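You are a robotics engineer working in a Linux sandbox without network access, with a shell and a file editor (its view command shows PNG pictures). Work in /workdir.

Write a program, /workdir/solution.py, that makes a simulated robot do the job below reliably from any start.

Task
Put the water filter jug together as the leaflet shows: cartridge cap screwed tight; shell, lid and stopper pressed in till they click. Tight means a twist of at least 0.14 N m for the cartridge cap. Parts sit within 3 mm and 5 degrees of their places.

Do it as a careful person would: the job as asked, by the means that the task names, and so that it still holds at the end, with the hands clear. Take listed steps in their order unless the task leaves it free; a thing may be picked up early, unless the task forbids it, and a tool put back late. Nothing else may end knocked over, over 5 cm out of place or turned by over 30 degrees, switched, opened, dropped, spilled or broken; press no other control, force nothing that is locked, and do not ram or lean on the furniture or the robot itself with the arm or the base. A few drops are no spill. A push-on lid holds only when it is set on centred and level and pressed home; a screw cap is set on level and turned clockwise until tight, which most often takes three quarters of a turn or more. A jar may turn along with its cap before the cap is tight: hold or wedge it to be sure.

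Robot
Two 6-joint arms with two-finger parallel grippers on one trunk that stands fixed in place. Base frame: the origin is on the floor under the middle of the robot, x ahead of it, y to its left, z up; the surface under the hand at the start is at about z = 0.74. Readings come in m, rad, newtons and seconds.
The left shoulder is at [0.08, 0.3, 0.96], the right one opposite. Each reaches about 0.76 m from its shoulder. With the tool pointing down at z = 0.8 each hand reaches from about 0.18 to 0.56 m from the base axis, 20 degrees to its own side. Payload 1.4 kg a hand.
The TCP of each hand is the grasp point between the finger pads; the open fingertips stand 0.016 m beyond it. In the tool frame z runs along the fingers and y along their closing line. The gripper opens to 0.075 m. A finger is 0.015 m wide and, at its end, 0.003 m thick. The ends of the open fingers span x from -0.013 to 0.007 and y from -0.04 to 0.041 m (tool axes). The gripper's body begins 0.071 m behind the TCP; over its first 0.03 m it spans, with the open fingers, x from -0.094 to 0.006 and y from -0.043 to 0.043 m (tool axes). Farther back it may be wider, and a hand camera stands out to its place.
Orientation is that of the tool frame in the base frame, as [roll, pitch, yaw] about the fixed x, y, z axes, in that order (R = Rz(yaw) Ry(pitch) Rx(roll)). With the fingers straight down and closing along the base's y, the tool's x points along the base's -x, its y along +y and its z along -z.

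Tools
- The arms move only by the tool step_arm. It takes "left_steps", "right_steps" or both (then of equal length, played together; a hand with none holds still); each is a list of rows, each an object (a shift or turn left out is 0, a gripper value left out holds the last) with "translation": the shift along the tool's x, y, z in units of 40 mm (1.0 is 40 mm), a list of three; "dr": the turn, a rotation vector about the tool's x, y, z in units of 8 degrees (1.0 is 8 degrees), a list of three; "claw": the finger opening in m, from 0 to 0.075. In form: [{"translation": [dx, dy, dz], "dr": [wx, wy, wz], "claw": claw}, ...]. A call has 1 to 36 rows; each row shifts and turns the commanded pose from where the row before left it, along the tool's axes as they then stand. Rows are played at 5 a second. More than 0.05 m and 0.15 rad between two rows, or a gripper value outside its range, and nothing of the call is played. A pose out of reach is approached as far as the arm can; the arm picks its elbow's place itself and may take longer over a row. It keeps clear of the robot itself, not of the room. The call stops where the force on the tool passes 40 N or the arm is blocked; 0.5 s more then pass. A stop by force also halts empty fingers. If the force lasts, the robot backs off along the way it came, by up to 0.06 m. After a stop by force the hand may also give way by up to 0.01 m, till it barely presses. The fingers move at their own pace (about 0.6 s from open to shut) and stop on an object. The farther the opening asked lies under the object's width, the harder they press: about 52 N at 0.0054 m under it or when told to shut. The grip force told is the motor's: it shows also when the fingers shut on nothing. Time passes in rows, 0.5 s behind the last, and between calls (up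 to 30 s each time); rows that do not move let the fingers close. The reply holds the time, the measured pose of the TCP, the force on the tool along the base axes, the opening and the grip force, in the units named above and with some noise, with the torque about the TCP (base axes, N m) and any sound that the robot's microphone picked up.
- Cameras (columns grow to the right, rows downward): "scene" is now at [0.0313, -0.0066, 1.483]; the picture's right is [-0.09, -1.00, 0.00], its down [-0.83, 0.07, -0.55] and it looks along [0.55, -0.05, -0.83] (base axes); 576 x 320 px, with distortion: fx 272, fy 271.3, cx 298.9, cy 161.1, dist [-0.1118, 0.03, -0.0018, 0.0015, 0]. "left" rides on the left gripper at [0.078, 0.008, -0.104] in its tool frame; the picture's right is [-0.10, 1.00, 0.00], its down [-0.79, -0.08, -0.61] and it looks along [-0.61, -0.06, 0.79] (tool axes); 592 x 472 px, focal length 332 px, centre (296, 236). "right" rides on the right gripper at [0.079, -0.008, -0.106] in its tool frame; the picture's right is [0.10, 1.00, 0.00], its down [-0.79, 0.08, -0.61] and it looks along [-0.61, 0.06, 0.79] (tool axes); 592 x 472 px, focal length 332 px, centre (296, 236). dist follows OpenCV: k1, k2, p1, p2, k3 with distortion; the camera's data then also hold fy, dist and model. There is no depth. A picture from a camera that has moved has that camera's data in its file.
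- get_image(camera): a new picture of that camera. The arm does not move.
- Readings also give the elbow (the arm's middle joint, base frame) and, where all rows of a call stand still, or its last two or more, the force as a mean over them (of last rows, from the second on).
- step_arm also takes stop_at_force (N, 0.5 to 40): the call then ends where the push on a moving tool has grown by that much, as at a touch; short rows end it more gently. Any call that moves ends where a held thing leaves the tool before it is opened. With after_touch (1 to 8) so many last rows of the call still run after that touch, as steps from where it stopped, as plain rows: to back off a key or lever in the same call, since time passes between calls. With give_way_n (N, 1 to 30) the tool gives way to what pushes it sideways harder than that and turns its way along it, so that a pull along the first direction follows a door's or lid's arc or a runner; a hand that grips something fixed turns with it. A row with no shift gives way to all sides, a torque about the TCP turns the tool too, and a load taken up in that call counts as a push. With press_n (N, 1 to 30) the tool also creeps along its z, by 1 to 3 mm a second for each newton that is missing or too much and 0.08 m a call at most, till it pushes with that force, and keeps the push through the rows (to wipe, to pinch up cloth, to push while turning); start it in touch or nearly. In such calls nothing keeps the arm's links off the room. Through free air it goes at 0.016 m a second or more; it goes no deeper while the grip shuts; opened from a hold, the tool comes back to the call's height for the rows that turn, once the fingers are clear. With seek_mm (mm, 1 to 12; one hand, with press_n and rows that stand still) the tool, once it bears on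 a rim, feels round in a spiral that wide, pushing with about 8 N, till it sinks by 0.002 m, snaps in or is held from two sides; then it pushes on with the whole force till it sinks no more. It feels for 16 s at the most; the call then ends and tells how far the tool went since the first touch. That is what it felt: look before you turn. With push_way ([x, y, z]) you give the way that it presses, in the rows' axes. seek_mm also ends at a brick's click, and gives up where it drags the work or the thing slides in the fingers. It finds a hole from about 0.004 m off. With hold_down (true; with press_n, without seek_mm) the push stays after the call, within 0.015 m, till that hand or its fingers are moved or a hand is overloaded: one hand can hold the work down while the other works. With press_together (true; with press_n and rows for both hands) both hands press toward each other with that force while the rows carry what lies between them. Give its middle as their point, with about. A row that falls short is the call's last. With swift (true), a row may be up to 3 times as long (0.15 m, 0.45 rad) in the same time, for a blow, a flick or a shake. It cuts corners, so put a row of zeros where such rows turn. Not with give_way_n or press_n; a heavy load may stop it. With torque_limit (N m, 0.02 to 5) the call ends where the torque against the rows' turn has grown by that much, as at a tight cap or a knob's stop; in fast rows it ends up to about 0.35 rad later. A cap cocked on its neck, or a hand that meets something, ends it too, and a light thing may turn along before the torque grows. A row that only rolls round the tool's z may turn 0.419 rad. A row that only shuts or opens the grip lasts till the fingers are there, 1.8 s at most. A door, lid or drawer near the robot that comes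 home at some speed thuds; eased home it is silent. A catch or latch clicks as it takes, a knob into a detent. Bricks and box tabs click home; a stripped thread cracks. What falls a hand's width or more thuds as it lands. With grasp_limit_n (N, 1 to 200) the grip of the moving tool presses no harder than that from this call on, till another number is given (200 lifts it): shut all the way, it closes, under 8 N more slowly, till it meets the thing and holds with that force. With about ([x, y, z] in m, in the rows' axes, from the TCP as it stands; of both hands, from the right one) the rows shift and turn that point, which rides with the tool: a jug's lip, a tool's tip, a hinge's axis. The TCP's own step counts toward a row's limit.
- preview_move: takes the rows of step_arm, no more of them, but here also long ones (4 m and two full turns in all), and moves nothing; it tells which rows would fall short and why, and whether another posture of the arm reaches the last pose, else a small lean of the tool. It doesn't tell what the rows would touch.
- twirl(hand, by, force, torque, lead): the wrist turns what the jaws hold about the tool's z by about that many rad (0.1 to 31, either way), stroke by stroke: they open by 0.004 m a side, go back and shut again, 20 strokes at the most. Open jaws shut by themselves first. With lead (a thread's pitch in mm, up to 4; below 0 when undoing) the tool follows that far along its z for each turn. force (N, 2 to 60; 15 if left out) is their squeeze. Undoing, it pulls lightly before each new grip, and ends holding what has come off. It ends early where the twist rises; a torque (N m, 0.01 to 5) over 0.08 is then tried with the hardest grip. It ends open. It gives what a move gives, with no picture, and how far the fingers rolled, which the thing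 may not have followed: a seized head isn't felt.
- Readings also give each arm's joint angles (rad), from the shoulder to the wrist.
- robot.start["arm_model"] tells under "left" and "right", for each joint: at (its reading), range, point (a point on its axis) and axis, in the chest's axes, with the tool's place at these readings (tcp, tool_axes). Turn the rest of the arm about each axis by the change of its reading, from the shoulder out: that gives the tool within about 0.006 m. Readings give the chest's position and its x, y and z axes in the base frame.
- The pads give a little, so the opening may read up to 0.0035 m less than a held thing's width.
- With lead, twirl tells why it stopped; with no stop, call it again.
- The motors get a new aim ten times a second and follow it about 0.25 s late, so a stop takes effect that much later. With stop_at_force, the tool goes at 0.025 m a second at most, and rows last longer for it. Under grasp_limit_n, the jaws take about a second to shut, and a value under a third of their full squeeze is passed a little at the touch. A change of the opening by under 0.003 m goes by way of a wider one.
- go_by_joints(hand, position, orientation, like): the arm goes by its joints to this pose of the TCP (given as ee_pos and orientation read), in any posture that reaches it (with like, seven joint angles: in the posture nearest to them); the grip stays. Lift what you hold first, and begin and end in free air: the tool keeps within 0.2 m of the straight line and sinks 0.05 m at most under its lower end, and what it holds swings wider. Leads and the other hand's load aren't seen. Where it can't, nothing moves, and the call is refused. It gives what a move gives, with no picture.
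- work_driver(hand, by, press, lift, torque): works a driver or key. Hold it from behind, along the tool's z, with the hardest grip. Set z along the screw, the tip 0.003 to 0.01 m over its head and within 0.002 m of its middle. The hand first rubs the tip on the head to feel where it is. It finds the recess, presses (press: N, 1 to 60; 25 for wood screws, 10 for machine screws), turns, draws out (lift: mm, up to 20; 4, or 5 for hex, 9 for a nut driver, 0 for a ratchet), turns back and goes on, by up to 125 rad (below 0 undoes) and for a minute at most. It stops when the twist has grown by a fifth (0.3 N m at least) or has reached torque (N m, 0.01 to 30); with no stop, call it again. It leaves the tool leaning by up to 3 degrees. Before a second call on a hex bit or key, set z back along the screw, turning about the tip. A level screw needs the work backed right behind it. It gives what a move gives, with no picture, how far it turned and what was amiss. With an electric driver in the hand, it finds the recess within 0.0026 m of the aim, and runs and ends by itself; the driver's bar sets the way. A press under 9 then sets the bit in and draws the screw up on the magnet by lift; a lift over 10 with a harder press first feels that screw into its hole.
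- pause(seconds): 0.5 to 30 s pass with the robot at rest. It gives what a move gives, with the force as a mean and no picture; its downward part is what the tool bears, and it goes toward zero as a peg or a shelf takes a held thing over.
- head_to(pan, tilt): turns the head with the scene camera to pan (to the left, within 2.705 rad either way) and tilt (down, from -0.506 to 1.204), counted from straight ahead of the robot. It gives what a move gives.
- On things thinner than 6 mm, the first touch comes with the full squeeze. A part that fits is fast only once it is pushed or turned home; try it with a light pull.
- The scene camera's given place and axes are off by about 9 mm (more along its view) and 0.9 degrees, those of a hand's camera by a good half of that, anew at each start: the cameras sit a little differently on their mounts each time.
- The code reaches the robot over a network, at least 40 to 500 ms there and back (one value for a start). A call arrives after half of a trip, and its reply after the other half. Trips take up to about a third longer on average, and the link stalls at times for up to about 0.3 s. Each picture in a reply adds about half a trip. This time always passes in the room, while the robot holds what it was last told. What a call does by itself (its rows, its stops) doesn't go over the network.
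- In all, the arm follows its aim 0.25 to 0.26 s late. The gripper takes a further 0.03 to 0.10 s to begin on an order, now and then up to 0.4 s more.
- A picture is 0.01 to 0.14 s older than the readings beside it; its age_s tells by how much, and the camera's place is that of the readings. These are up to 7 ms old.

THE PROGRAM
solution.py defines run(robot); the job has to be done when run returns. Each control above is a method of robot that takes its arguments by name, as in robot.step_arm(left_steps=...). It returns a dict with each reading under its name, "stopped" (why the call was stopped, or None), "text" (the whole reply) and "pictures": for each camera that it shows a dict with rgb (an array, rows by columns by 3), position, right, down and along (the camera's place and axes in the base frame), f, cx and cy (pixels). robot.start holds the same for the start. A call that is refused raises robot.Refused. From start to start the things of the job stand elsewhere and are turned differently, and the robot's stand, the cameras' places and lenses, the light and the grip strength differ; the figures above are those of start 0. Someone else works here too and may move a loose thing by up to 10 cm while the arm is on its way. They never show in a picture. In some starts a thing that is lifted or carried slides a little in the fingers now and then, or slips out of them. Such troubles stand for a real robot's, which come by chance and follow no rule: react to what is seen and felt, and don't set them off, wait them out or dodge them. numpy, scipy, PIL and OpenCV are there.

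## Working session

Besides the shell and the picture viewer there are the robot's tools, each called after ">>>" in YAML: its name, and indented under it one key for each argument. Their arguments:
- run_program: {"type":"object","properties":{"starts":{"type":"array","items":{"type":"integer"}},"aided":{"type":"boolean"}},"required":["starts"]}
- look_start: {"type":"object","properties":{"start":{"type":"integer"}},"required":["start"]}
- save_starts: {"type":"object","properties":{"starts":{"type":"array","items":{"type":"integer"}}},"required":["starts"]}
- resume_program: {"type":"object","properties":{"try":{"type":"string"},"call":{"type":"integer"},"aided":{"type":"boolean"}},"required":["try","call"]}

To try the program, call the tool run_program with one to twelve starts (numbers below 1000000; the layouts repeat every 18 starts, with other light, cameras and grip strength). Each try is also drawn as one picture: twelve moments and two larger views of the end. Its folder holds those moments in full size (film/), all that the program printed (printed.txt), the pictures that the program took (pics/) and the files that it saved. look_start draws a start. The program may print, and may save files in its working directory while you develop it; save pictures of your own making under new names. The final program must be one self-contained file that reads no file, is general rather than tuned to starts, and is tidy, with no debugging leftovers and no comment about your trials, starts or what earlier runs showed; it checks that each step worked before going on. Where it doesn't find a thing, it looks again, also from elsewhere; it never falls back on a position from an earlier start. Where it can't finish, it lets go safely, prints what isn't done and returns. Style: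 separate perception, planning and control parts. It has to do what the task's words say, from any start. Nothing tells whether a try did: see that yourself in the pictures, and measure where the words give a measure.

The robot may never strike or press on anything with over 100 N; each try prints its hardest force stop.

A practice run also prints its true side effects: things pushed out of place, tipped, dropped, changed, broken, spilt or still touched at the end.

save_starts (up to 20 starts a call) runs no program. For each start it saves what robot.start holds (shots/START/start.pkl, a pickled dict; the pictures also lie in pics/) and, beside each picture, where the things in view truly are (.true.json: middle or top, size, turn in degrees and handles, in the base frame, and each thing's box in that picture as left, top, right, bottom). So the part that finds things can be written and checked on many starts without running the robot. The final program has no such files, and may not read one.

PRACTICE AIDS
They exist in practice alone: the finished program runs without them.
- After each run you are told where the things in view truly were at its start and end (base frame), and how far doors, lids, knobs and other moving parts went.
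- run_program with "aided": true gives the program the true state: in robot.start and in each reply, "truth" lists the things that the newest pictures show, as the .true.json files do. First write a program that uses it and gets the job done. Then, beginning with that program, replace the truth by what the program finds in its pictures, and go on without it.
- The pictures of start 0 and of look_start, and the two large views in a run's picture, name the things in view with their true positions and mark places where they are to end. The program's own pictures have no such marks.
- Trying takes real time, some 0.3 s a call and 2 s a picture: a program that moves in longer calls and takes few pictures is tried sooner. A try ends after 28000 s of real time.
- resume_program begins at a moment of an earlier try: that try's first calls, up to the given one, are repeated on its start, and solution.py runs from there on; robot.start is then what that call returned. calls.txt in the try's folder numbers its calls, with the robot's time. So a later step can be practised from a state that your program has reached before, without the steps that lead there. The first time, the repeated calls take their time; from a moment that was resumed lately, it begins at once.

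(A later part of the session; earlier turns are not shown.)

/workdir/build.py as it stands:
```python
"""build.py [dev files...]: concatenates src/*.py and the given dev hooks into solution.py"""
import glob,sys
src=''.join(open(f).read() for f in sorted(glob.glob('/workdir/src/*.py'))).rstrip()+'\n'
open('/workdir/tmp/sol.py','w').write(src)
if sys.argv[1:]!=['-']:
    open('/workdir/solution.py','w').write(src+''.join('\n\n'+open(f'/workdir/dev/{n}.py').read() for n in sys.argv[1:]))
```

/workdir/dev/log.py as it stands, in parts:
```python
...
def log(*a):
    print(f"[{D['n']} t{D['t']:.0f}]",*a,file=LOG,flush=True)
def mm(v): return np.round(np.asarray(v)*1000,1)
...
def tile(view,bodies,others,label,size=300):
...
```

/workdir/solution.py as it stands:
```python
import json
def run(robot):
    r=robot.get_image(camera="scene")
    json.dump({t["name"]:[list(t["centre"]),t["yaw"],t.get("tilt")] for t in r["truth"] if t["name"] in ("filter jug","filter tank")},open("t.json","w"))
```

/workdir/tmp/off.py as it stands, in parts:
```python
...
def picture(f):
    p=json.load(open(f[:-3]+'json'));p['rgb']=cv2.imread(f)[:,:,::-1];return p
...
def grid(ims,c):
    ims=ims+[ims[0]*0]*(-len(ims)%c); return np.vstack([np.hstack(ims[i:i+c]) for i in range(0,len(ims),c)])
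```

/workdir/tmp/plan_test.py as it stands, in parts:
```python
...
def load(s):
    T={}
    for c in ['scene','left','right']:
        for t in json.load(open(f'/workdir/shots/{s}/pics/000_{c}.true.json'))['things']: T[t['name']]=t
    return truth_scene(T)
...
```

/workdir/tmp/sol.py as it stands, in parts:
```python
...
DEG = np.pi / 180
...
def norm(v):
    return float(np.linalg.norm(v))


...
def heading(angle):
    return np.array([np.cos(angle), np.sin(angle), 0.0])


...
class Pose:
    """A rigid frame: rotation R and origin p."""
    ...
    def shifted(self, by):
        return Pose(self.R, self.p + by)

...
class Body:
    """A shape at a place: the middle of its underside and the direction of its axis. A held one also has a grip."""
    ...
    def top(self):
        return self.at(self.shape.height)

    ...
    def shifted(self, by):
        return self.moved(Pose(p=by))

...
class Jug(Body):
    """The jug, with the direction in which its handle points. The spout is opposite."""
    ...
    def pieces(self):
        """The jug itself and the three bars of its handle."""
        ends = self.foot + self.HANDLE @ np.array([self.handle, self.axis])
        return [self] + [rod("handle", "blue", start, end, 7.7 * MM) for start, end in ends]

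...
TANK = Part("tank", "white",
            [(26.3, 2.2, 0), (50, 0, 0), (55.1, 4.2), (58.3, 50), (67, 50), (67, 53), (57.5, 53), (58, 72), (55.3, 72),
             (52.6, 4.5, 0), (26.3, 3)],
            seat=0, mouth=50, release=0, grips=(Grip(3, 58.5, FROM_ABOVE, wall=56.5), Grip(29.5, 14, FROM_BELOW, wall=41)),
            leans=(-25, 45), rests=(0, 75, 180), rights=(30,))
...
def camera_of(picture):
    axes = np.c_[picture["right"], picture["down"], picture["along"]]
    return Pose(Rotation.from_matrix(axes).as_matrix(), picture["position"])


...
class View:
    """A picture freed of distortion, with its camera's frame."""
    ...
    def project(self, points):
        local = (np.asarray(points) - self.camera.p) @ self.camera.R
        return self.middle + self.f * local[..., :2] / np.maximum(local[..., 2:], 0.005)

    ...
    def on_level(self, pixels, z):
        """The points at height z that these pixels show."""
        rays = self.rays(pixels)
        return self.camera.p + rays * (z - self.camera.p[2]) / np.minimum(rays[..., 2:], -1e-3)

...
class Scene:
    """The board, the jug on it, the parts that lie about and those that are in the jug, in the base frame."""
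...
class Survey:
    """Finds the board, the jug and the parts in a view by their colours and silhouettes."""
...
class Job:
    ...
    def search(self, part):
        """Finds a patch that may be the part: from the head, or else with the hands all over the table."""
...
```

>>> resume_program:
  try: "020_start107"
  call: 60
  aided: true

```text
start 107: the program ran to its end; ended at 106 s after 1 calls; force stops 0; side effects: filter funnel is still touched; picture: runs/025_start107/film.png
truly, at the start (base frame, m): filter tank middle [0.472, 0.195, 0.792], turned -90.0 degrees; carbon block middle [0.619, -0.163, 0.761], turned 93.0 degrees; filter screen middle [0.311, -0.067, 0.75], turned -59.0 degrees; cartridge shell middle [0.34, -0.212, 0.793], turned -4.0 degrees; cartridge cap middle [0.492, -0.262, 0.769], turned 36.0 degrees; tank lid middle [0.46, 0.399, 0.764], turned 27.0 degrees; filler stopper middle [0.581, 0.35, 0.754], turned 3.0 degrees; filter jug middle [0.442, 0.015, 0.841], turned -90.0 degrees; filter board middle [0.442, 0.04, 0.748], turned -90.0 degrees; red napkin middle [0.703, 0.512, 0.775], its own corners [[0.661, 0.501, 0.753], [0.752, 0.447, 0.746], [0.83, 0.513, 0.763], [0.657, 0.618, 0.745]], 40% lying open; pitted date middle [0.589, 0.87, 0.759], turned 6.0 degrees
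truly, at the end (base frame, m): filter tank middle [0.45, 0.03, 0.956], turned -86.0 degrees; carbon block middle [0.619, -0.163, 0.761], turned 93.0 degrees; filter screen middle [0.311, -0.067, 0.75], turned -59.0 degrees; cartridge shell middle [0.34, -0.212, 0.793], turned -4.0 degrees; cartridge cap middle [0.492, -0.262, 0.769], turned 36.0 degrees; tank lid middle [0.46, 0.399, 0.764], turned 27.0 degrees; filler stopper middle [0.581, 0.35, 0.754], turned 3.0 degrees; filter jug middle [0.444, 0.013, 0.842], turned -90.0 degrees; filter board middle [0.442, 0.04, 0.748], turned -90.0 degrees; filter leaflet middle [0.71, 0.086, 0.873], turned -92.0 degrees
```

>>> resume_program:
  try: "019_start89"
  call: 61
  aided: true

```text
start 89: the program ran to its end; ended at 93 s after 1 calls; force stops 0; side effects: filter funnel is still touched; picture: runs/026_start89/film.png
truly, at the start (base frame, m): filter tank middle [0.472, 0.195, 0.792], turned -90.0 degrees; carbon block middle [0.619, -0.163, 0.761], turned 93.0 degrees; filter screen middle [0.311, -0.067, 0.75], turned -59.0 degrees; cartridge shell middle [0.34, -0.212, 0.793], turned -4.0 degrees; cartridge cap middle [0.492, -0.262, 0.769], turned 36.0 degrees; tank lid middle [0.46, 0.399, 0.764], turned 27.0 degrees; filler stopper middle [0.581, 0.35, 0.754], turned 3.0 degrees; filter jug middle [0.442, 0.015, 0.841], turned -90.0 degrees; filter board middle [0.442, 0.04, 0.748], turned -90.0 degrees; pitted date middle [0.589, 0.822, 0.759], turned -3.0 degrees; red napkin middle [0.703, 0.512, 0.775], its own corners [[0.661, 0.501, 0.753], [0.752, 0.447, 0.746], [0.83, 0.513, 0.763], [0.657, 0.618, 0.745]], 40% lying open; pitted date middle [0.589, 0.87, 0.759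], turned 6.0 degrees
truly, at the end (base frame, m): filter tank middle [0.447, 0.029, 0.954], turned -86.0 degrees; carbon block middle [0.619, -0.163, 0.761], turned 93.0 degrees; filter screen middle [0.311, -0.067, 0.75], turned -59.0 degrees; cartridge shell middle [0.34, -0.212, 0.793], turned -4.0 degrees; cartridge cap middle [0.492, -0.262, 0.769], turned 36.0 degrees; tank lid middle [0.46, 0.399, 0.764], turned 27.0 degrees; filler stopper middle [0.581, 0.35, 0.754], turned 3.0 degrees; filter jug middle [0.444, 0.012, 0.842], turned -90.0 degrees; filter board middle [0.442, 0.04, 0.748], turned -90.0 degrees; filter leaflet middle [0.71, 0.086, 0.873], turned -92.0 degrees
```

```bash
cd /workdir/tmp; cat > d23.py <<'EOF'
import glob,re,sys,numpy as np
np.set_printoptions(precision=1,suppress=True);E=[]
for d in sorted(f for k in sys.argv[1:] for f in glob.glob(f'/workdir/runs/{k}*')):
    st=0;F=[]
    for l in open(d+'/log.txt'):
        if 'fit cartridge shell' in l: break
        if '] insert' in l: F=[]
        if '] enter' in l: st=1;hand=l.split()[3]
        elif 'FIX' in l and 'held foot' in l: est=np.array(re.search(r'held foot \[(.*?)\]',l).group(1).split(),float);F.append((np.array(re.search(r'FIX \[(.*?)\]',l).group(1).split(),float),est));ih=np.array(re.search(r'in hand \[(.*?)\]',l).group(1).split(),float)
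        elif st and 'TRUTH' in l:
            st=0;p={k:np.array(v.split(),float) for k,v in re.findall(r'(\w+) \[([^]]*)\]',l)}
            if 'tank' not in p: continue
            a=p['jug']-[60,300 if hand=='left' else -300];a/=np.linalg.norm(a);e=p['tank']-est;M=np.array([[a[0],a[1],0],[-a[1],a[0],0],[0,0,1]])
            last=max(i for i in range(len(F)) if i==0 or (F[i][0]!=F[i-1][0]).any())
            E.append(M@e);print(d.split('runs/')[1],hand[0],int(np.sign(ih[1])),'err',M@e,'last good',last,M@F[last][1],'drift',M@(F[last][0]-F[max(last-1,0)][0]))
print(np.mean(E,0),np.std(E,0))
EOF
python d23.py 019 020 022
cat > d24.py <<'EOF'
from off import *
ims=[]
for run,src in (('023_start121','022_start121'),('024_start118','022_start118'),('025_start107','020_start107'),('026_start89','019_start89')):
    S=pickle.load(open(f'/workdir/runs/{src}/states.pkl','rb'));st=S[sorted(S)[1]]
    scene=Scene(Pose(*st['board']),np.array(st['eye']));scene.jug=Jug(*st['jug'])
    p=picture(sorted(glob.glob(f'/workdir/runs/{run}/pics/*scene.png'))[-1]);T=json.load(open(f'/workdir/runs/{run}/t.json'))
    sv=Survey(View(p,camera_of(p).shifted(st['head']),zoom=2));v=sv.view
    found,jug=sv.jug(scene)
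    for f in (locate,locate_thoroughly):
        m,(tank,)=f(v,[Body(TANK,jug.top)],(),0.02)
        foot=v.on_level(v.project(tank.foot),jug.top[2]-0.005);tank2=tank.shifted(foot-tank.foot)
        j=T['filter jug'];o=np.array(j[0])-.0245*heading(j[1]*DEG)
        print(run,f'{found:.2f} {m:.2f}',mm(jug.foot-scene.jug.foot),'foot',mm(foot-jug.top),'centre',mm(tank2.centre-jug.centre),'true',mm(np.array(T['filter tank'][0])-o),f'tilt {tank.tilt/DEG:.1f}',T['filter tank'][2],np.round(tank.axis[:2]/DEG))
    ims.append(tile(v,[tank,*jug.pieces()],[],run))
cv2.imwrite('v1.png',grid(ims,4))
EOF
cd ..; python build.py -; cd tmp; python d24.py
```

```text
019_start71 l -1 err [ 6.2 -3.   2.4] last good 2 [ -42.6 -100.8   66.9] drift [-4.4  2.7  3. ]
019_start79 l -1 err [8.5 0.7 0. ] last good 1 [ -93.5 -127.1   59.5] drift [10.8  1.4  4.5]
019_start79 l -1 err [-2.   1.7 -3. ] last good 2 [-44.8 -96.1  70.3] drift [ 1.1 -0.5 -0.7]
019_start80 l 1 err [-0.8 -2.4  0.4] last good 2 [-45.7  88.4  62.8] drift [ 0.4 -0.7  1.7]
019_start80 l 1 err [-1.2  0.6  0.8] last good 3 [ 3.  -4.9 54.2] drift [-3.5  4.7  4. ]
019_start81 l -1 err [ 2.  -1.6  2.7] last good 2 [-48.8 -93.2  67. ] drift [-0.3  3.8  2.2]
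019_start83 l 1 err [-1.   0.4  0.3] last good 3 [-3.4  4.4 57.7] drift [ 3.4 -5.1  1.7]
019_start86 l 1 err [-0.8 -0.1  1.6] last good 3 [-0.9  0.7 55.4] drift [ 0.2 -1.4  3.5]
019_start87 l -1 err [ 0.4  3.  -2.5] last good 2 [-46.3 -89.9  71.1] drift [-0.3  0.2 -2.5]
019_start89 l -1 err [ 4.5 -3.9  3.5] last good 2 [ -42.9 -100.1   68. ] drift [-3.4  3.2  2.7]
019_start91 l -1 err [-2.3 -5.2  5.1] last good 2 [-48.4 -90.7  64.5] drift [1.3 3.6 3.8]
019_start92 l -1 err [-3.2  1.8  2. ] last good 2 [-47.7 -83.1  71.2] drift [ 2.3 -1.1  0. ]
019_start94 l -1 err [0.4 0.1 0.1] last good 2 [-48.2 -87.2  69.1] drift [-0.   0.9  0. ]
019_start95 l -1 err [-1.  -2.3  3.8] last good 2 [-48.6 -91.5  67.6] drift [1.4 1.5 2.2]
020_start100 l -1 err [ 2.3 -1.9  4.2] last good 2 [-45.5 -85.8  66.2] drift [-3.2  2.7  1.8]
020_start101 l 1 err [-0.6 -1.  -0.8] last good 3 [-4.6  3.6 57.8] drift [ 3.8 -3.2  0.8]
020_start102 l -1 err [ 1.2 -1.3  1.3] last good 2 [-37.6 -99.5  64.4] drift [-5.   0.2  3.9]
020_start103 l -1 err [ 6.  -1.  -3.9] last good 2 [ -48.9 -105.9   71. ] drift [-1.1  7.2 -3.4]
020_start104 l 1 err [ 0.2 -0.3 -1.5] last good 3 [-1.7  2.3 59.5] drift [ 2.7 -2.2  0. ]
020_start105 l -1 err [-0.5  2.4  0. ] last good 2 [-44.3 -89.2  70.7] drift [ 0.3 -1.   0.4]
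020_start106 l -1 err [ 0.7  3.2 -3.6] last good 2 [-48.6 -83.6  72.9] drift [ 1.7 -1.2 -3.7]
020_start107 l -1 err [ 4.5 -3.7  2.3] last good 2 [ -42.6 -102.1   68.6] drift [-3.5  4.5  1.5]
020_start108 l -1 err [ 1.  -1.8  0.9] last good 2 [-46.7 -93.6  67.7] drift [0.2 0.9 1.3]
020_start109 l -1 err [-0.9 -4.3  0.6] last good 2 [-55.6 -93.2  69.3] drift [1.1 5.3 0.5]
020_start110 l -1 err [-2.4  2.4  1.4] last good 2 [-47.1 -83.   69.8] drift [ 2.3 -0.9  1.1]
020_start111 l -1 err [-1.3  1.4  0.3] last good 3 [ 2.4  0.3 56.7] drift [-1.5 -1.4  0.8]
022_start112 l -1 err [ 0.8 -0.8 -2. ] last good 3 [-1.6  2.  63. ] drift [ 1.1 -1.2 -3.1]
022_start113 l -1 err [-1.8 -3.1  2. ] last good 2 [-50.9 -91.9  68.8] drift [1.5 2.5 0.8]
022_start114 l -1 err [-3.2  0.7  2.2] last good 2 [-45.4 -98.5  70.6] drift [ 2.2 -1.3  0.2]
022_start115 l -1 err [-0.8  0.9  0.3] last good 3 [-1.6  1.8 54.7] drift [ 1.1 -0.7  2.9]
022_start116 l 1 err [-1.  -1.9 12.9] last good 3 [ 0.2 -0.5 46.1] drift [-0.3  0.3 12.1]
022_start117 l -1 err [ 2.2 -1.5  2.7] last good 2 [-46.8 -93.9  67.3] drift [0.2 3.6 1.5]
022_start118 l -1 err [ 7.  -2.  -2.1] last good 2 [-50.9 -86.2  70.1] drift [-1.   2.5 -3.2]
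022_start119 l 1 err [-1.3  0.8 -0.7] last good 3 [-3.9  1.8 55.7] drift [ 3.1 -2.4  1.7]
022_start120 l -1 err [-4.2  0.5 -0.3] last good 3 [ 5.8 -1.1 54.3] drift [-8.9  3.8  1.2]
022_start121 l -1 err [12.  -2.1 -7.3] last good 2 [ -52.4 -106.4   75.1] drift [ 1.1  8.1 -7.2]
022_start121 l -1 err [ 7.6 -3.3 -4.9] last good 2 [ -50.1 -104.    72.2] drift [-0.4  5.4 -4.5]
022_start121 r -1 err [ 0.9 -1.3 -0.5] last good 2 [-48.1 -82.5  68.1] drift [-0.7  1.1  0.3]
022_start122 l 1 err [ 0.8 -0.2 -1.5] last good 3 [-0.9  2.  59.5] drift [ 1.7 -1.7  0.1]
022_start123 l -1 err [ 0.9  3.1 -3.4] last good 2 [-49.  -91.7  73.3] drift [ 2.4 -0.  -4. ]
[ 1.  -0.7  0.4] [3.5 2.1 3.3]
023_start121 0.48 0.53 [ 0.7 -0.8  0. ] foot [  6.2 -11.2  -5. ] centre [  3.8  -7.  115.7] true [  5.   -8.5 117. ] tilt 7.8 7 [-4.  7.]
023_start121 0.48 0.53 [ 0.7 -0.8  0. ] foot [  6.2 -11.2  -5. ] centre [  3.8  -7.  115.7] true [  5.   -8.5 117. ] tilt 7.7 7 [-4.  7.]
024_start118 0.46 0.52 [ 0.2 -2.8  0. ] foot [  5.8 -10.6  -5. ] centre [  5.2  -8.  115.9] true [  5.   -6.5 112. ] tilt 4.3 5 [-1.  4.]
024_start118 0.46 0.52 [ 0.2 -2.8  0. ] foot [  5.8 -10.5  -5. ] centre [  5.2  -7.9 115.9] true [  5.   -6.5 112. ] tilt 4.2 5 [-1.  4.]
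025_start107 0.54 0.50 [ 4.8 -3.3  0. ] foot [ 3.5 -8.4 -5. ] centre [  3.   -6.1 115.9] true [  6.   -7.5 114. ] tilt 3.8 2 [-1.  4.]
025_start107 0.54 0.51 [ 4.8 -3.3  0. ] foot [ 3.5 -8.2 -5. ] centre [  3.1  -6.  115.9] true [  6.   -7.5 114. ] tilt 3.6 2 [-1.  4.]
026_start89 0.44 0.52 [ 6.2 -3.3  0. ] foot [ -0.7 -11.5  -5. ] centre [ -1.3  -9.3 115.9] true [  3.   -7.5 112. ] tilt 3.6 3 [-1.  4.]
026_start89 0.44 0.52 [ 6.2 -3.3  0. ] foot [ -0.7 -11.5  -5. ] centre [ -1.2  -9.3 115.9] true [  3.   -7.5 112. ] tilt 3.6 3 [-1.  3.]
```

```bash
cd /workdir; for r in 022_start114 022_start119; do echo == $r; awk '/\] screw/{f=1} /fit lid/{f=0} f' runs/$r/log.txt | grep -E "TRUTH|TEXT|twist|STOP|TROUBLE|SEAT|screw|press|reseat|lower|on_jug" | sed -E 's/ +/ /g; s/\| carbon[^|]*\| screen[^|]*//; s/cartridge //g' | awk '/pop/{f=1} {a[NR]=$0} f&&!s{s=NR} END{for(i=s-4;i<=NR;i++) print a[i]}' | cut -c1-170; done
```

```text
== 022_start114
[561 t814] STOPPED stopped in row 3 (left hand): the torque grew by the amount asked; the commanded pose is now the measured one
[561 t814] twist 3:STOP
[567 t819] TRUTH jug [492. 139.5] -90.0 | tank [-2. 0.5 0. ] y-93 t0 | shell [ -2. 0.5 -33.5] y-55 t0 | cap [-2. 0.5 30.7] y96 t0
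[574 t830] STOPPED stopped in row 2 (left hand): the force on the tool passed its limit at 40 N (the readings are from after the stop); the commanded pose is now the meas
[574 t830] TEXT heard: pop
[574 t830] twist 2:STOP
[579 t834] TRUTH jug [491.4 139.5] -91.0 | tank [ 3.6 -0.5 0. ] y-94 t0 | shell [ 3.6 -0.5 -32.5] y-56 t0 | cap [ 3.6 -0.5 31.7] y95 t0
[579 t834] SEAT cap 0.67 h 32.7 tilt 0.6
[579 t834] TROUBLE in check_seat : the cap does not sit in its place
[588 t853] on_jug 0.81 cap c[501.8 140.7 921.5] ax[-0.1 0.1] tilt0.1 moved [ 0.6 -0.2 1.6]
[588 t853] TRUTH jug [491.4 139.5] -91.0 | tank [ 3.6 -0.5 0. ] y-94 t0 | shell [ 3.6 -0.5 -32.5] y-56 t0 | cap [ 3.6 -0.5 31.7] y95 t0
[588 t853] screw
[590 t864] TRUTH jug [491.4 139.5] -91.0 | tank [ 3.6 -0.5 0. ] y-94 t0 | shell [ 3.6 -0.5 -32.5] y-56 t0 | cap [ 3.6 -0.5 31.7] y95 t0
[595 t870] TRUTH jug [491.4 139.5] -91.0 | tank [ 3.6 -0.5 0. ] y-94 t0 | shell [ 3.6 -0.5 -32.5] y-56 t0 | cap [ 3.6 -0.5 31.7] y95 t0
[606 t882] lower True miss [ 0.6 -0.3 -4.9] -> [ 0.3 0.2 -0.3]
[607 t884] TEXT heard: snap
[608 t886] STOPPED stopped in row 3 (left hand): the torque grew by the amount asked; the commanded pose is now the measured one
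[608 t886] twist 9:STOP
[613 t891] TRUTH jug [495.6 140.4] -96.0 | tank [ 0.4 -2.4 0. ] y-102 t0 | shell [ 0.4 -2.4 -33.5] y-66 t0 | cap [ 0.4 -2.4 30.7] y85 t0
[619 t900] STOPPED stopped in row 3 (left hand): the torque grew by the amount asked; the commanded pose is now the measured one
[619 t900] twist 9:STOP
[624 t905] TRUTH jug [495. 140.3] -97.0 | tank [ 3. -2.3 0. ] y-109 t0 | shell [ 3. -2.3 -33.5] y-75 t0 | cap [ 3. -2.3 30.7] y76 t0
[624 t905] SEAT cap 0.75 h 31.5 tilt 0.5
== 022_start119
[491 t720] STOPPED stopped in row 3 (right hand): the torque grew by the amount asked; the commanded pose is now the measured one
[491 t720] twist 5:STOP
[497 t726] TRUTH jug [392.9 -9.5] -92.0 | tank [-1.9 -1.5 0. ] y28 t0 | shell [ -1.9 -1.5 -33.5] y-38 t0 | cap [-1.9 -1.5 30.7] y-19 t0
[504 t736] STOPPED stopped in row 3 (right hand): the torque grew by the amount asked; the commanded pose is now the measured one
[504 t736] TEXT heard: pop
[504 t736] twist 10:STOP
[509 t741] TRUTH jug [392.3 -10.5] -93.0 | tank [-0.3 0.5 0. ] y27 t0 | shell [ -0.3 0.5 -32.5] y-48 t0 | cap [-0.3 0.5 31.7] y-29 t0
[509 t741] SEAT cap 0.70 h 33.0 tilt 0.5
[509 t741] TROUBLE in check_seat : the cap does not sit in its place
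[518 t762] on_jug 0.82 cap c[390.7 -12.6 921. ] ax[-0.1 -0.3] tilt0.3 moved [0.7 0.8 1.2]
[518 t762] TRUTH jug [392.3 -10.5] -93.0 | tank [-0.3 0.5 0. ] y27 t0 | shell [ -0.3 0.5 -32.5] y-48 t0 | cap [-0.3 0.5 31.7] y-29 t0
[518 t762] screw
[520 t771] TRUTH jug [392.3 -10.5] -93.0 | tank [-0.3 0.5 0. ] y27 t0 | shell [ -0.3 0.5 -32.5] y-48 t0 | cap [-0.3 0.5 31.7] y-29 t0
[525 t777] TRUTH jug [392.3 -10.5] -93.0 | tank [-0.3 0.5 0. ] y27 t0 | shell [ -0.3 0.5 -32.5] y-48 t0 | cap [-0.3 0.5 31.7] y-29 t0
[538 t791] lower True miss [ 0.1 0.4 -5.1] -> [0.5 0.3 0. ]
[539 t793] TEXT heard: snap
[540 t794] STOPPED stopped in row 3 (right hand): the torque grew by the amount asked; the commanded pose is now the measured one
[540 t794] twist 2:STOP
[547 t800] TRUTH jug [392.3 -10.5] -93.0 | tank [-1.3 1.5 0. ] y26 t0 | shell [ -1.3 1.5 -33.5] y-50 t0 | cap [-1.3 1.5 30.7] y-31 t0
[553 t809] STOPPED stopped in row 4 (right hand): the torque grew by the amount asked; the commanded pose is now the measured one
[553 t809] twist 12:STOP
[558 t815] TRUTH jug [391.6 -11.6] -96.0 | tank [-3.6 1.6 0. ] y17 t0 | shell [ -3.6 1.6 -33.5] y-62 t0 | cap [-3.6 1.6 30.7] y-42 t0
[558 t815] SEAT cap 0.74 h 31.4 tilt 0.2
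```

```bash
cd /workdir; ls; wc -l src/*; cat build.py; cat src/70_job.py
```

```text
build.py
dev
lg
log.txt
mkres.py
moves.txt
mv_
pics
rep.py
runs
shots
solution.py
src
start0
tmp
   127 src/00_geometry.py
   251 src/10_parts.py
   296 src/20_vision.py
   229 src/30_scene.py
   120 src/35_survey.py
    86 src/40_kinematics.py
   303 src/50_planning.py
   207 src/60_control.py
   500 src/70_job.py
  2119 total
"""build.py [dev files...]: concatenates src/*.py and the given dev hooks into solution.py"""
import glob,sys
src=''.join(open(f).read() for f in sorted(glob.glob('/workdir/src/*.py'))).rstrip()+'\n'
open('/workdir/tmp/sol.py','w').write(src)
if sys.argv[1:]!=['-']:
    open('/workdir/solution.py','w').write(src+''.join('\n\n'+open(f'/workdir/dev/{n}.py').read() for n in sys.argv[1:]))
# ======================================================================================
# Control: the job
# ======================================================================================

PANS = (0.05, 0.45, -0.35)
FIRM_PUSH = 26  # N
TIGHT = 0.14  # N m
TURN_BIT = 20 * DEG
CENTRED = {LID: 1.2 * MM, STOPPER: 1.9 * MM}  # how near the jug's axis the tank is to be seen once these are on
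FEELING_ROUND = ((0, 0), (0.5, 0), (0.4, 0.9), (0.4, -0.9), (1.2, 0), (-0.8, 0), (2, 0), (0.6, 0), (-1.8, 0), (3, 0))
ATTEMPTS = 6


def parking(hand):
    yaw = 70 * DEG * SIDES[hand]
    return Pose(tool_axes(yaw, 10 * DEG), arm_base(hand) + 0.3 * heading(yaw) + 0.05 * UP)


class Job:
    def __init__(self, robot):
        self.link = Link(robot)
        self.arms = {hand: Arm(self.link, hand) for hand in SIDES}
        self.scene = self.planner = None
        self.head_error = np.zeros(3)  # from where the head's camera is said to be to where it is
        self.viewpoints = {part: [] for part in PARTS}  # from where each part has been looked for
        self.done = []

    # ---------------------------------------------------------------- getting about

    def travel(self, arm, goal, opening=None):
        other = next(other for other in self.arms.values() if other is not arm)
        if goal.gap(parking(arm.hand))[0] > 0.01:
            self.park(other)
        centres, sizes, _ = self.planner.arm_balls(other.hand, joints_at(other.hand, other.pose)[None], other.opening)
        route = self.planner.path(arm.hand, arm.aim, goal, max(arm.opening, opening or 0), arm.held, (centres[0], sizes))
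        if route is None:
            raise Trouble("there is no clear way for the arm")
        arm.follow(route, opening)

    def park(self, arm):
        if arm.pose.gap(parking(arm.hand))[0] > 0.03:
            self.travel(arm, parking(arm.hand))

    def withdraw(self, arm):
        """Takes the strain off an arm, lets go of what it should not lift, and raises it."""
        if arm.held and not arm.has(arm.held.grip):
            lost = arm.held.moved(arm.pose)
            if norm(flat(lost.centre - self.scene.jug.foot)) > TANK.radius + lost.shape.radius / 2:
                self.scene.loose[lost.shape] = self.scene.lying(lost.shape, lost.centre, UP)
            self.let_go(arm)
        if arm.pose.gap(parking(arm.hand))[0] < 0.03:
            return
        arm.play([arm.pose])
        if not arm.held or arm.held.shape in self.scene.inserted:
            self.let_go(arm)
        arm.back_off(0.09 * UP)

    # ---------------------------------------------------------------- looking

    def unfold(self):
        """Finds how the cameras sit on the hands, and swings the arms out of the head's view."""
        for arm in self.arms.values():
            match = arm.calibrate()
            start, end = joints_at(arm.hand, arm.aim), joints_at(arm.hand, parking(arm.hand))
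            arm.follow([start, np.r_[start[0], end[1:]], end])
            if match < 0.7:
                arm.calibrate()

    def get_bearings(self):
        self.head_error = np.zeros(3)
        self.scene = self.find_board()
        self.planner = Planner(self.scene)
        self.survey()
        self.register()

    def overview(self, pan):
        for arm in self.arms.values():
            self.park(arm)
        self.link.call("head_to", pan=pan, tilt=1.02)
        picture = self.link.picture("scene")
        return Survey(View(picture, camera_of(picture).shifted(self.head_error), zoom=2))

    def find_board(self):
        for pan in PANS:
            survey = self.overview(pan)
            found, camera = survey.board(), survey.view.camera
            if found and abs(found[1] / BOARD_SIZE[1] - 1) < 0.08:
                self.head_error = (camera.p[2] - BOARD_Z) * (BOARD_SIZE[1] / found[1] - 1) * UP
                survey.view.camera = camera.shifted(self.head_error)
                return Scene(survey.board()[0], survey.view.camera.p)
        raise Trouble("the board is not to be seen")

    def survey(self, wanted=None):
        """Sees from the head where the jug and the loose parts are by now; turns it if the jug or a wanted part is missing."""
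        taken = self.scene.inserted + [arm.held.shape for arm in self.arms.values() if arm.held]
        taken += [part for part, body in self.scene.loose.items() if on_jug(body)]
        for pan in PANS:
            survey = self.overview(pan)
            match, jug = survey.jug(self.scene)
            if match > 0.3:
                self.scene.jug = jug
            survey.update(self.scene, [part for part in PARTS if part not in taken])
            if match > 0.3 and wanted in (None, *self.scene.loose):
                return

    def look_at(self, body, avoid, **wishes):
        hand, pose = self.planner.viewpoint(body, avoid=avoid[-3:], **wishes)
        avoid.append(pose)
        self.travel(self.arms[hand], pose, MAX_OPENING)
        return self.arms[hand].look()

    def register(self):
        """Shifts what the head has seen to where the hands find the jug."""
        tried, shifts = [], []
        for hand in 2 * list(SIDES):
            view, tool = self.look_at(self.scene.jug, tried, hands=[hand], distance=0.22)
            match, tank = locate_jug(view, self.scene.jug, self.scene.bodies([JUG]), 0.045)
            if match > 0.35:
                shifts.append(flat(Fix(tool, tank).origin - self.scene.jug.foot))
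            if len(shifts) == 2:
                break
        if not shifts:
            raise Trouble("the jug is not to be seen")
        self.scene.shift(np.mean(shifts, axis=0))
        self.head_error += np.mean(shifts, axis=0)

    def search(self, part):
        """Finds a patch that may be the part: from the head, or else with the hands all over the table."""
        self.survey(part)
        for x, y in ((0.13, 0), (0.13, 0.3), (0.13, -0.3), (-0.1, -0.3), (-0.12, 0), (-0.1, 0.3)):
            if part not in self.scene.loose:
                spot = self.scene.lying(part, self.scene.board.apply([x, y, 0]), UP)
                Survey(self.look_at(spot, [], distance=0.3)[0]).update(self.scene, [part])
        if part not in self.scene.loose:
            raise Trouble(f"the {part.name} is not to be seen")
        return self.scene.loose[part]

    def examine(self, part):
        """Finds a part, and makes sure with a close look what it is and how it lies."""
        if part in self.scene.loose and on_jug(self.scene.loose[part]):
            return
        self.scene.ruled_out.clear()
        for _ in range(5):
            guess = self.search(part)
            for _ in range(2):
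                match, body = recognise(self.look_at(guess, self.viewpoints[part])[0], self.scene, guess)
                if match > SEEN:
                    break
            del self.scene.loose[part]
            if match > SEEN:
                self.scene.loose[body.shape] = self.scene.settled(body, guess)
            if part in self.scene.loose:
                return
            self.scene.ruled_out.append((part, guess.centre))
        raise Trouble(f"the {part.name} is not to be found")

    def examine_jug(self, part):
        """Finds out whether a part is in its place, or lies astray on the jug."""
        was_in, tried = part in self.scene.inserted, []
        if was_in:
            self.scene.inserted.remove(part)
        self.scene.loose[part] = self.scene.seated(part, part.mouth)
        for _ in range(2 + was_in):
            match, body = recognise_on_jug(self.look_at(self.scene.loose[part], tried, lean=15 * DEG)[0], self.scene, part)
            if match > SEEN:
                break
        del self.scene.loose[part]
        if match > SEEN and self.scene.in_place(body):
            self.scene.inserted.append(part)
        elif match > SEEN:
            self.scene.loose[part] = body

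    def check_held(self, arm, view, tool, others=()):
        """Sees how the part lies in the fingers by now."""
        part, expected = arm.held.shape, [arm.held.moved(tool)]
        if not arm.has(arm.held.grip):
            raise Trouble(f"the {part.name} is not in the hand")
        if len(outline(view, expected, others)[0]) > 0.5 * len(outline(view, expected)[0]):
            match, (body,) = locate(view, expected, others, 0.008)
            if match > 0.3:
                arm.held = body.moved(tool.inverse())

    def take_fix(self, arm, fix=None, sight=None):
        """Looks at the jug and what is in it, and at the part in the hand."""
        view, tool = sight or arm.look()
        guess = fix or Fix(tool, self.scene.seated(TANK))
        bodies = [guess.expected(tool, Body(part, part.seat * UP)) for part in self.scene.inserted]
        hosts = [body for body in bodies if body.shape in (TANK, LID)]
        others = [body for body in bodies if body not in hosts]
        if arm.held:
            self.check_held(arm, view, tool, bodies)
            others.append(arm.held.moved(tool))
        if hosts:
            radius = 0.006 if fix else 0.025
            match, (tank, *_) = locate(view, hosts, others, radius, 2.5 * radius)
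            if match < 0.5:
                match, (tank, *_) = locate_thoroughly(view, hosts, others, 0.025)
        else:
            jug = guess.expected(tool, Jug(-TANK_OVER_JUG * UP, UP, self.scene.jug.handle))
            match, tank = locate_jug(view, jug, others, 0.012 if fix else 0.025)
            if fix and (match < 0.5 or norm(Fix(tool, tank).origin - fix.origin) > 0.015):  # the tank in the hand hides the jug
                return fix
        if match < 0.35:
            raise Trouble("the jug is not where it was")
        return Fix(tool, tank)

    def check_seat(self, arm, part, leeway):
        """Makes sure that a part sits level, and no more than the leeway over its seat."""
        view, tool = arm.look()
        fix = self.take_fix(arm, sight=(view, tool))
        if part in (TANK, LID, BLOCK):  # the fix has found the first two; the screen's height will tell of the block
            return
        tank, *others = (fix.expected(tool, Body(other, other.seat * UP)) for other in self.scene.inserted if other is not part)
        match, height, tilt = seat_of(view, tank, part, [tank, *others])
        if match < 0.3 or abs(height - part.seat) > leeway or tilt > 6 * DEG:
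            raise Trouble(f"the {part.name} does not sit in its place")

    # ---------------------------------------------------------------- taking and leaving

    def take(self, arm, held, pose):
        part = held.shape
        body, others = held.moved(pose), self.scene.bodies([part])
        self.travel(arm, pose.shifted(0.045 * backing(pose.R)), opening_at(held, body))
        for standoff, radius in ((0.022, 0.03), (0.0, 0.008)):
            view, tool = arm.look()
            match, (body,) = locate(view, [body], others, radius)
            if match < SEEN_AGAIN:
                raise Trouble(f"the {part.name} is not where it was")
            goal = carrying(pose, held, body)
            arm.reach(goal.shifted(standoff * backing(goal.R)), 1.2 * MM + standoff / 10)
        arm.grip(0)
        if not arm.has(held.grip):
            raise Trouble(f"the fingers missed the {part.name}")
        arm.held = held
        del self.scene.loose[part]
        arm.back_off(0.04 * UP)
        self.check_held(arm, *arm.look(), others)

    def put_down(self, arm, place):
        (pose,) = least_awkward([self.planner.on_table(arm.hand, arm.held, place)])
        body = as_planned(arm.held).moved(pose)
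        self.travel(arm, pose.shifted(0.04 * UP))
        self.check_held(arm, *arm.look())
        pose = carrying(pose, arm.held, body)
        arm.reach(pose.shifted(0.014 * UP), 2 * MM)
        arm.lower(pose.shifted(-0.014 * UP), arm.held.centre)
        self.scene.loose[place.shape] = place
        self.let_go(arm, body.grip.opening)
        arm.back_off(0.045 * backing(pose.R))

    def let_go(self, arm, opening=None):
        arm.held = None
        arm.play([arm.aim.shifted(max(0.0, arm.pose.p[2] - arm.aim.p[2]) * UP)])
        arm.grip(opening or min(MAX_OPENING, arm.opening + 0.011))

    def fetch(self, part):
        """Gets a part into a hand, in a grasp with which it can be fitted. Gives that arm."""
        for _ in range(5):
            self.examine(part)
            hand, held, pose, stops = self.planner.picking(self.scene.loose[part])
            arm = self.arms[hand]
            self.planner.failed.append((hand, pose))
            self.take(arm, held, pose)
            self.planner.failed.pop()
            stop = self.planner.next_stop(hand, arm.held, stops)
            if stop is None:
                return arm
            self.put_down(arm, stop)
        raise Trouble(f"the {part.name} can't be brought upright")

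    # ---------------------------------------------------------------- fitting

    def hover(self, arm, pose):
        """Brings the held part over the jug, looking at each stage of the way."""
        detours = self.planner.coming_in(arm.hand, arm.held, pose)
        self.travel(arm, detours[0] @ pose)
        fix, height = None, arm.held.shape.release + headroom(arm.held.shape)[2]
        for detour in detours:
            fix = self.take_fix(arm, fix)
            arm.line(detour @ fix.pose_for(pose, arm.held, height))
        return fix

    def enter(self, arm, near, fix):
        """Lets the held part down through or over the rim. If it bears on the rim, tries again a little aside."""
        part = arm.held.shape
        ahead = unit(flat(-near.R[:, 0]))
        for forward, sideways in (5 if part is TANK else 1.4) * MM * np.array(FEELING_ROUND):
            def goal(height):
                return fix.pose_for(near, arm.held, height).shifted(forward * ahead + sideways * np.cross(UP, ahead)), arm.held.foot

            arm.reach(goal(part.mouth + 0.009)[0], 1.5 * MM, arm.held.foot, 0.008)
            fix = self.take_fix(arm, fix)
            arm.reach(goal(part.mouth + 0.007)[0], 1.5 * MM, arm.held.foot, 0.008)
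            arm.lower(*goal(part.mouth + 0.003))
            arm.steady(*goal(part.mouth + 0.003))
            if arm.lower(*goal(part.mouth - 0.005)):
                arm.lower(*goal(part.release - MM), 6 * MM)
            if arm.miss(*goal(min((part.mouth + part.release) / 2, part.release + 0.006)))[2] > 0:
                return
        raise Trouble(f"the {part.name} does not go in")

    def insert(self, arm):
        part = arm.held.shape
        (near,) = least_awkward([self.planner.at_jug(arm.hand, arm.held)])
        if part in CLICKING:
            self.link.clicks_due = 1
        self.enter(arm, near, self.hover(arm, near.shifted(headroom(part))))
        self.scene.inserted.append(part)
        if part in (LID, STOPPER):
            arm.bear_down(arm.held.top, FIRM_PUSH)
        self.let_go(arm)
        arm.back_off(headroom(part))
        self.check_seat(arm, part, 7 * MM if part is CAP else 4 * MM)

    def press(self, part, force):
        """Pushes on a part with the fingertips till it clicks."""
        hand, touching, near = self.planner.pressing(part, force)
        arm = self.arms[hand]
        self.travel(arm, near.shifted(0.06 * UP), part.press)
        fix = self.take_fix(arm)
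        arm.reach(fix.pose_for(near, touching, part.seat + 0.012), 1.5 * MM, touching.top)
        fix = self.take_fix(arm, fix)
        arm.lower(fix.pose_for(near, touching, part.seat - 0.003), touching.top)
        arm.bear_down(touching.top, force)
        arm.back_off(0.06 * UP)
        self.check_seat(arm, part, 3 * MM)

    def clasp(self, arm, held, near, fix=None):
        """Shuts the fingers on a part that is in the jug."""
        part = held.shape
        if fix is None:
            self.travel(arm, near.shifted(headroom(part)), held.grip.width + 0.012)
            fix = self.take_fix(arm)
            arm.reach(fix.pose_for(near, held, part.release + part.height - held.grip.height + 0.008), 1.5 * MM)
        arm.reach(fix.pose_for(near, held, (part.seat + part.release) / 2), 2 * MM)
        fix = self.take_fix(arm, fix)
        arm.settle(fix.pose_for(near, held, (part.seat + part.release) / 2))
        arm.grip(0)
        if not arm.has(held.grip):
            raise Trouble(f"the fingers missed the {part.name}")
        return fix

    def take_hold(self, part):
        """Clasps a part in the jug where that is easiest. Gives the arm, the grasp and the fix."""
        hand, held, first, span = self.planner.turning(part)
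        return self.arms[hand], held, self.clasp(self.arms[hand], held, first.turned(rot_z(-span / 2), self.scene.jug.foot))

    def reseat(self, part, force):
        arm, held, _ = self.take_hold(part)
        arm.joggle(held.foot)
        arm.bear_down(held.top, force)
        self.let_go(arm)
        arm.back_off(headroom(part))
        self.check_seat(arm, part, 3 * MM)

    def stroke(self, arm, held, span, torques):
        """Turns the clasped cap bit by bit, and notes the torque after each bit. Pushing down keeps the tank and
        the jug from turning along. Gives the angle at which the cap came to a stop; infinite if it didn't."""
        start = arm.pose
        for _ in range(round(span / TURN_BIT)):
            strained = sum(torque > TIGHT for torque in torques[-3:])
            if strained == 3:
                break
            if arm.twist(held.centre, TURN_BIT, 16 + 5 * strained, 1.8 * TIGHT):
                return start.gap(arm.pose)[1]
            torques.append(arm.torque[2])
        return np.inf

    def screw(self):
        """Turns the cap stroke by stroke till, gripped anew twice, it hardly goes any farther, or takes the jug along."""
        hand, held, first, span = self.planner.turning(CAP)
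        arm, fix, torques, stops = self.arms[hand], None, [0.0], [np.inf]
        for _ in range(6 + int(4 * np.pi / span)):
            fix = self.clasp(arm, held, first, fix)
            if self.link.clicks_due:
                arm.joggle(held.foot)
            stops.append(self.stroke(arm, held, span, torques))
            arm.line(arm.pose, 0.02)
            self.let_go(arm)
            if np.isfinite(stops[-1]):
                arm.aim = arm.pose
            if min(torques[-3:]) > TIGHT or max(stops[-2:]) < 14 * DEG:
                arm.back_off(headroom(CAP))
                return self.check_seat(arm, CAP, 2 * MM)
        raise Trouble("the cartridge cap does not get tight")

    def measure_tank(self):
        """How far the tank sits off the jug's axis, from two sides. Each look tells that across its sight."""
        stack = [self.scene.seated(part) for part in self.scene.inserted if part in (TANK, *CLICKING)]
        facings, tried, normals, offsets = bearing(self.scene.jug.handle) + Jug.CLEAR_SIGHTS, [], [], []
        for _ in range(5):
            view, _ = self.look_at(self.scene.jug, tried, lean=30 * DEG, distance=0.24, facings=facings)
            match, offset = tank_offset(view, stack, self.scene.jug.handle)
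            sight = bearing(stack[0].foot - view.camera.p)
            if match > 0.33:
                normals.append(heading(sight + np.pi / 2))
                offsets.append(offset @ normals[-1])
                facings = facings[np.abs(np.sin(facings - sight)) > 0.8]
            if len(offsets) == 2:
                return np.linalg.lstsq(normals, offsets, rcond=0.3)[0]
        raise Trouble("the jug's wall is not to be seen")

    def centre_tank(self, topmost):
        """The tank has some play in the jug: slides it to the middle by the lid's neck.
        The joints' own play swallows some of each slide, and the next one allows for that."""
        swallowed, way = 0.4 * MM, np.zeros(3)
        for attempt in range(5):
            offset = self.measure_tank()
            if norm(offset) < max(CENTRED[topmost], 0.55 * MM * attempt):
                return
            swallowed, way = np.clip(swallowed + 0.6 * offset @ way, 0, 2 * MM), unit(offset)
            arm, held, fix = self.take_hold(LID)
            pulled = flat(fix.place_of(arm.pose, held).top) @ np.outer(*2 * [arm.pose.R[:, 1]])  # by the fingers as they shut
            at_ease, shift = arm.aim, -offset - swallowed * way - pulled
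            arm.steady(arm.pose.shifted(shift), held.top, tries=10)
            arm.glide([at_ease.shifted(shift)])
            self.let_go(arm)
            arm.back_off(headroom(LID) + 0.015 * UP)
            self.latch(topmost)
        raise Trouble("the tank does not stay in the middle of the jug")

    def latch(self, part):
        """Presses on a part while a click is due. One that sits in its place and stays silent is noted."""
        if part.press is None:
            return
        for force in (FIRM_PUSH, FIRM_PUSH + 8):
            for push in (self.press, self.reseat):
                if self.link.clicks_due:
                    push(part, force)
        if self.link.clicks_due:
            self.link.clicks_due = 0
            print(f"Not certain: the {part.name} sits in its place, but no click was heard.")

    # ---------------------------------------------------------------- the whole job

    def fit(self, part):
        if part not in self.scene.inserted:
            self.insert(self.fetch(part))
        if part is CAP:
            self.screw()
        self.latch(part)
        if part in CENTRED:
            self.centre_tank(part)

    def free_hands(self):
        """Takes both hands away from the work, and sets down what they hold."""
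        for arm in self.arms.values():
            self.withdraw(arm)
        for arm in self.arms.values():
            if arm.held:
                self.put_down(arm, self.planner.laying_aside(arm.hand, arm.held))
            self.park(arm)

    def recover(self):
        """Frees the hands after a step that failed, and finds out what has become of the jug and the next part."""
        self.free_hands()
        part = next((part for part in PARTS if part not in self.done), None)
        on_table = part in self.scene.loose and not on_jug(self.scene.loose[part])
        self.survey()
        if part and not on_table:
            self.examine_jug(part)

    def persevere(self, step, *arguments):
        for attempt in range(ATTEMPTS):
            try:
                if attempt and self.scene:
                    self.recover()
                return step(*arguments)
            except Trouble:
                if attempt == ATTEMPTS - 1:
                    raise

    def finish(self):
        """Leaves both hands empty and clear. What can't be carried to a free place is let down where it is."""
        for attempt in range(4):
            try:
                for arm in self.arms.values():
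                    if arm.held and attempt > 1:
                        arm.lower(arm.pose.shifted((TABLE_Z - arm.pose.p[2]) * UP), arm.held.centre)
                        self.let_go(arm)
                return self.free_hands()
            except Trouble as trouble:
                print(f"The hands are not clear yet ({trouble}).")

    def run(self):
        try:
            self.unfold()
            self.persevere(self.get_bearings)
            for part in PARTS:
                self.persevere(self.fit, part)
                self.done.append(part)
        except Trouble as trouble:
            missing = ", ".join(f"the {part.name}" for part in PARTS if part not in self.done)
            print(f"Not done: {missing} ({trouble}).")
        if self.scene:
            self.finish()


def run(robot):
    Job(robot).run()
```

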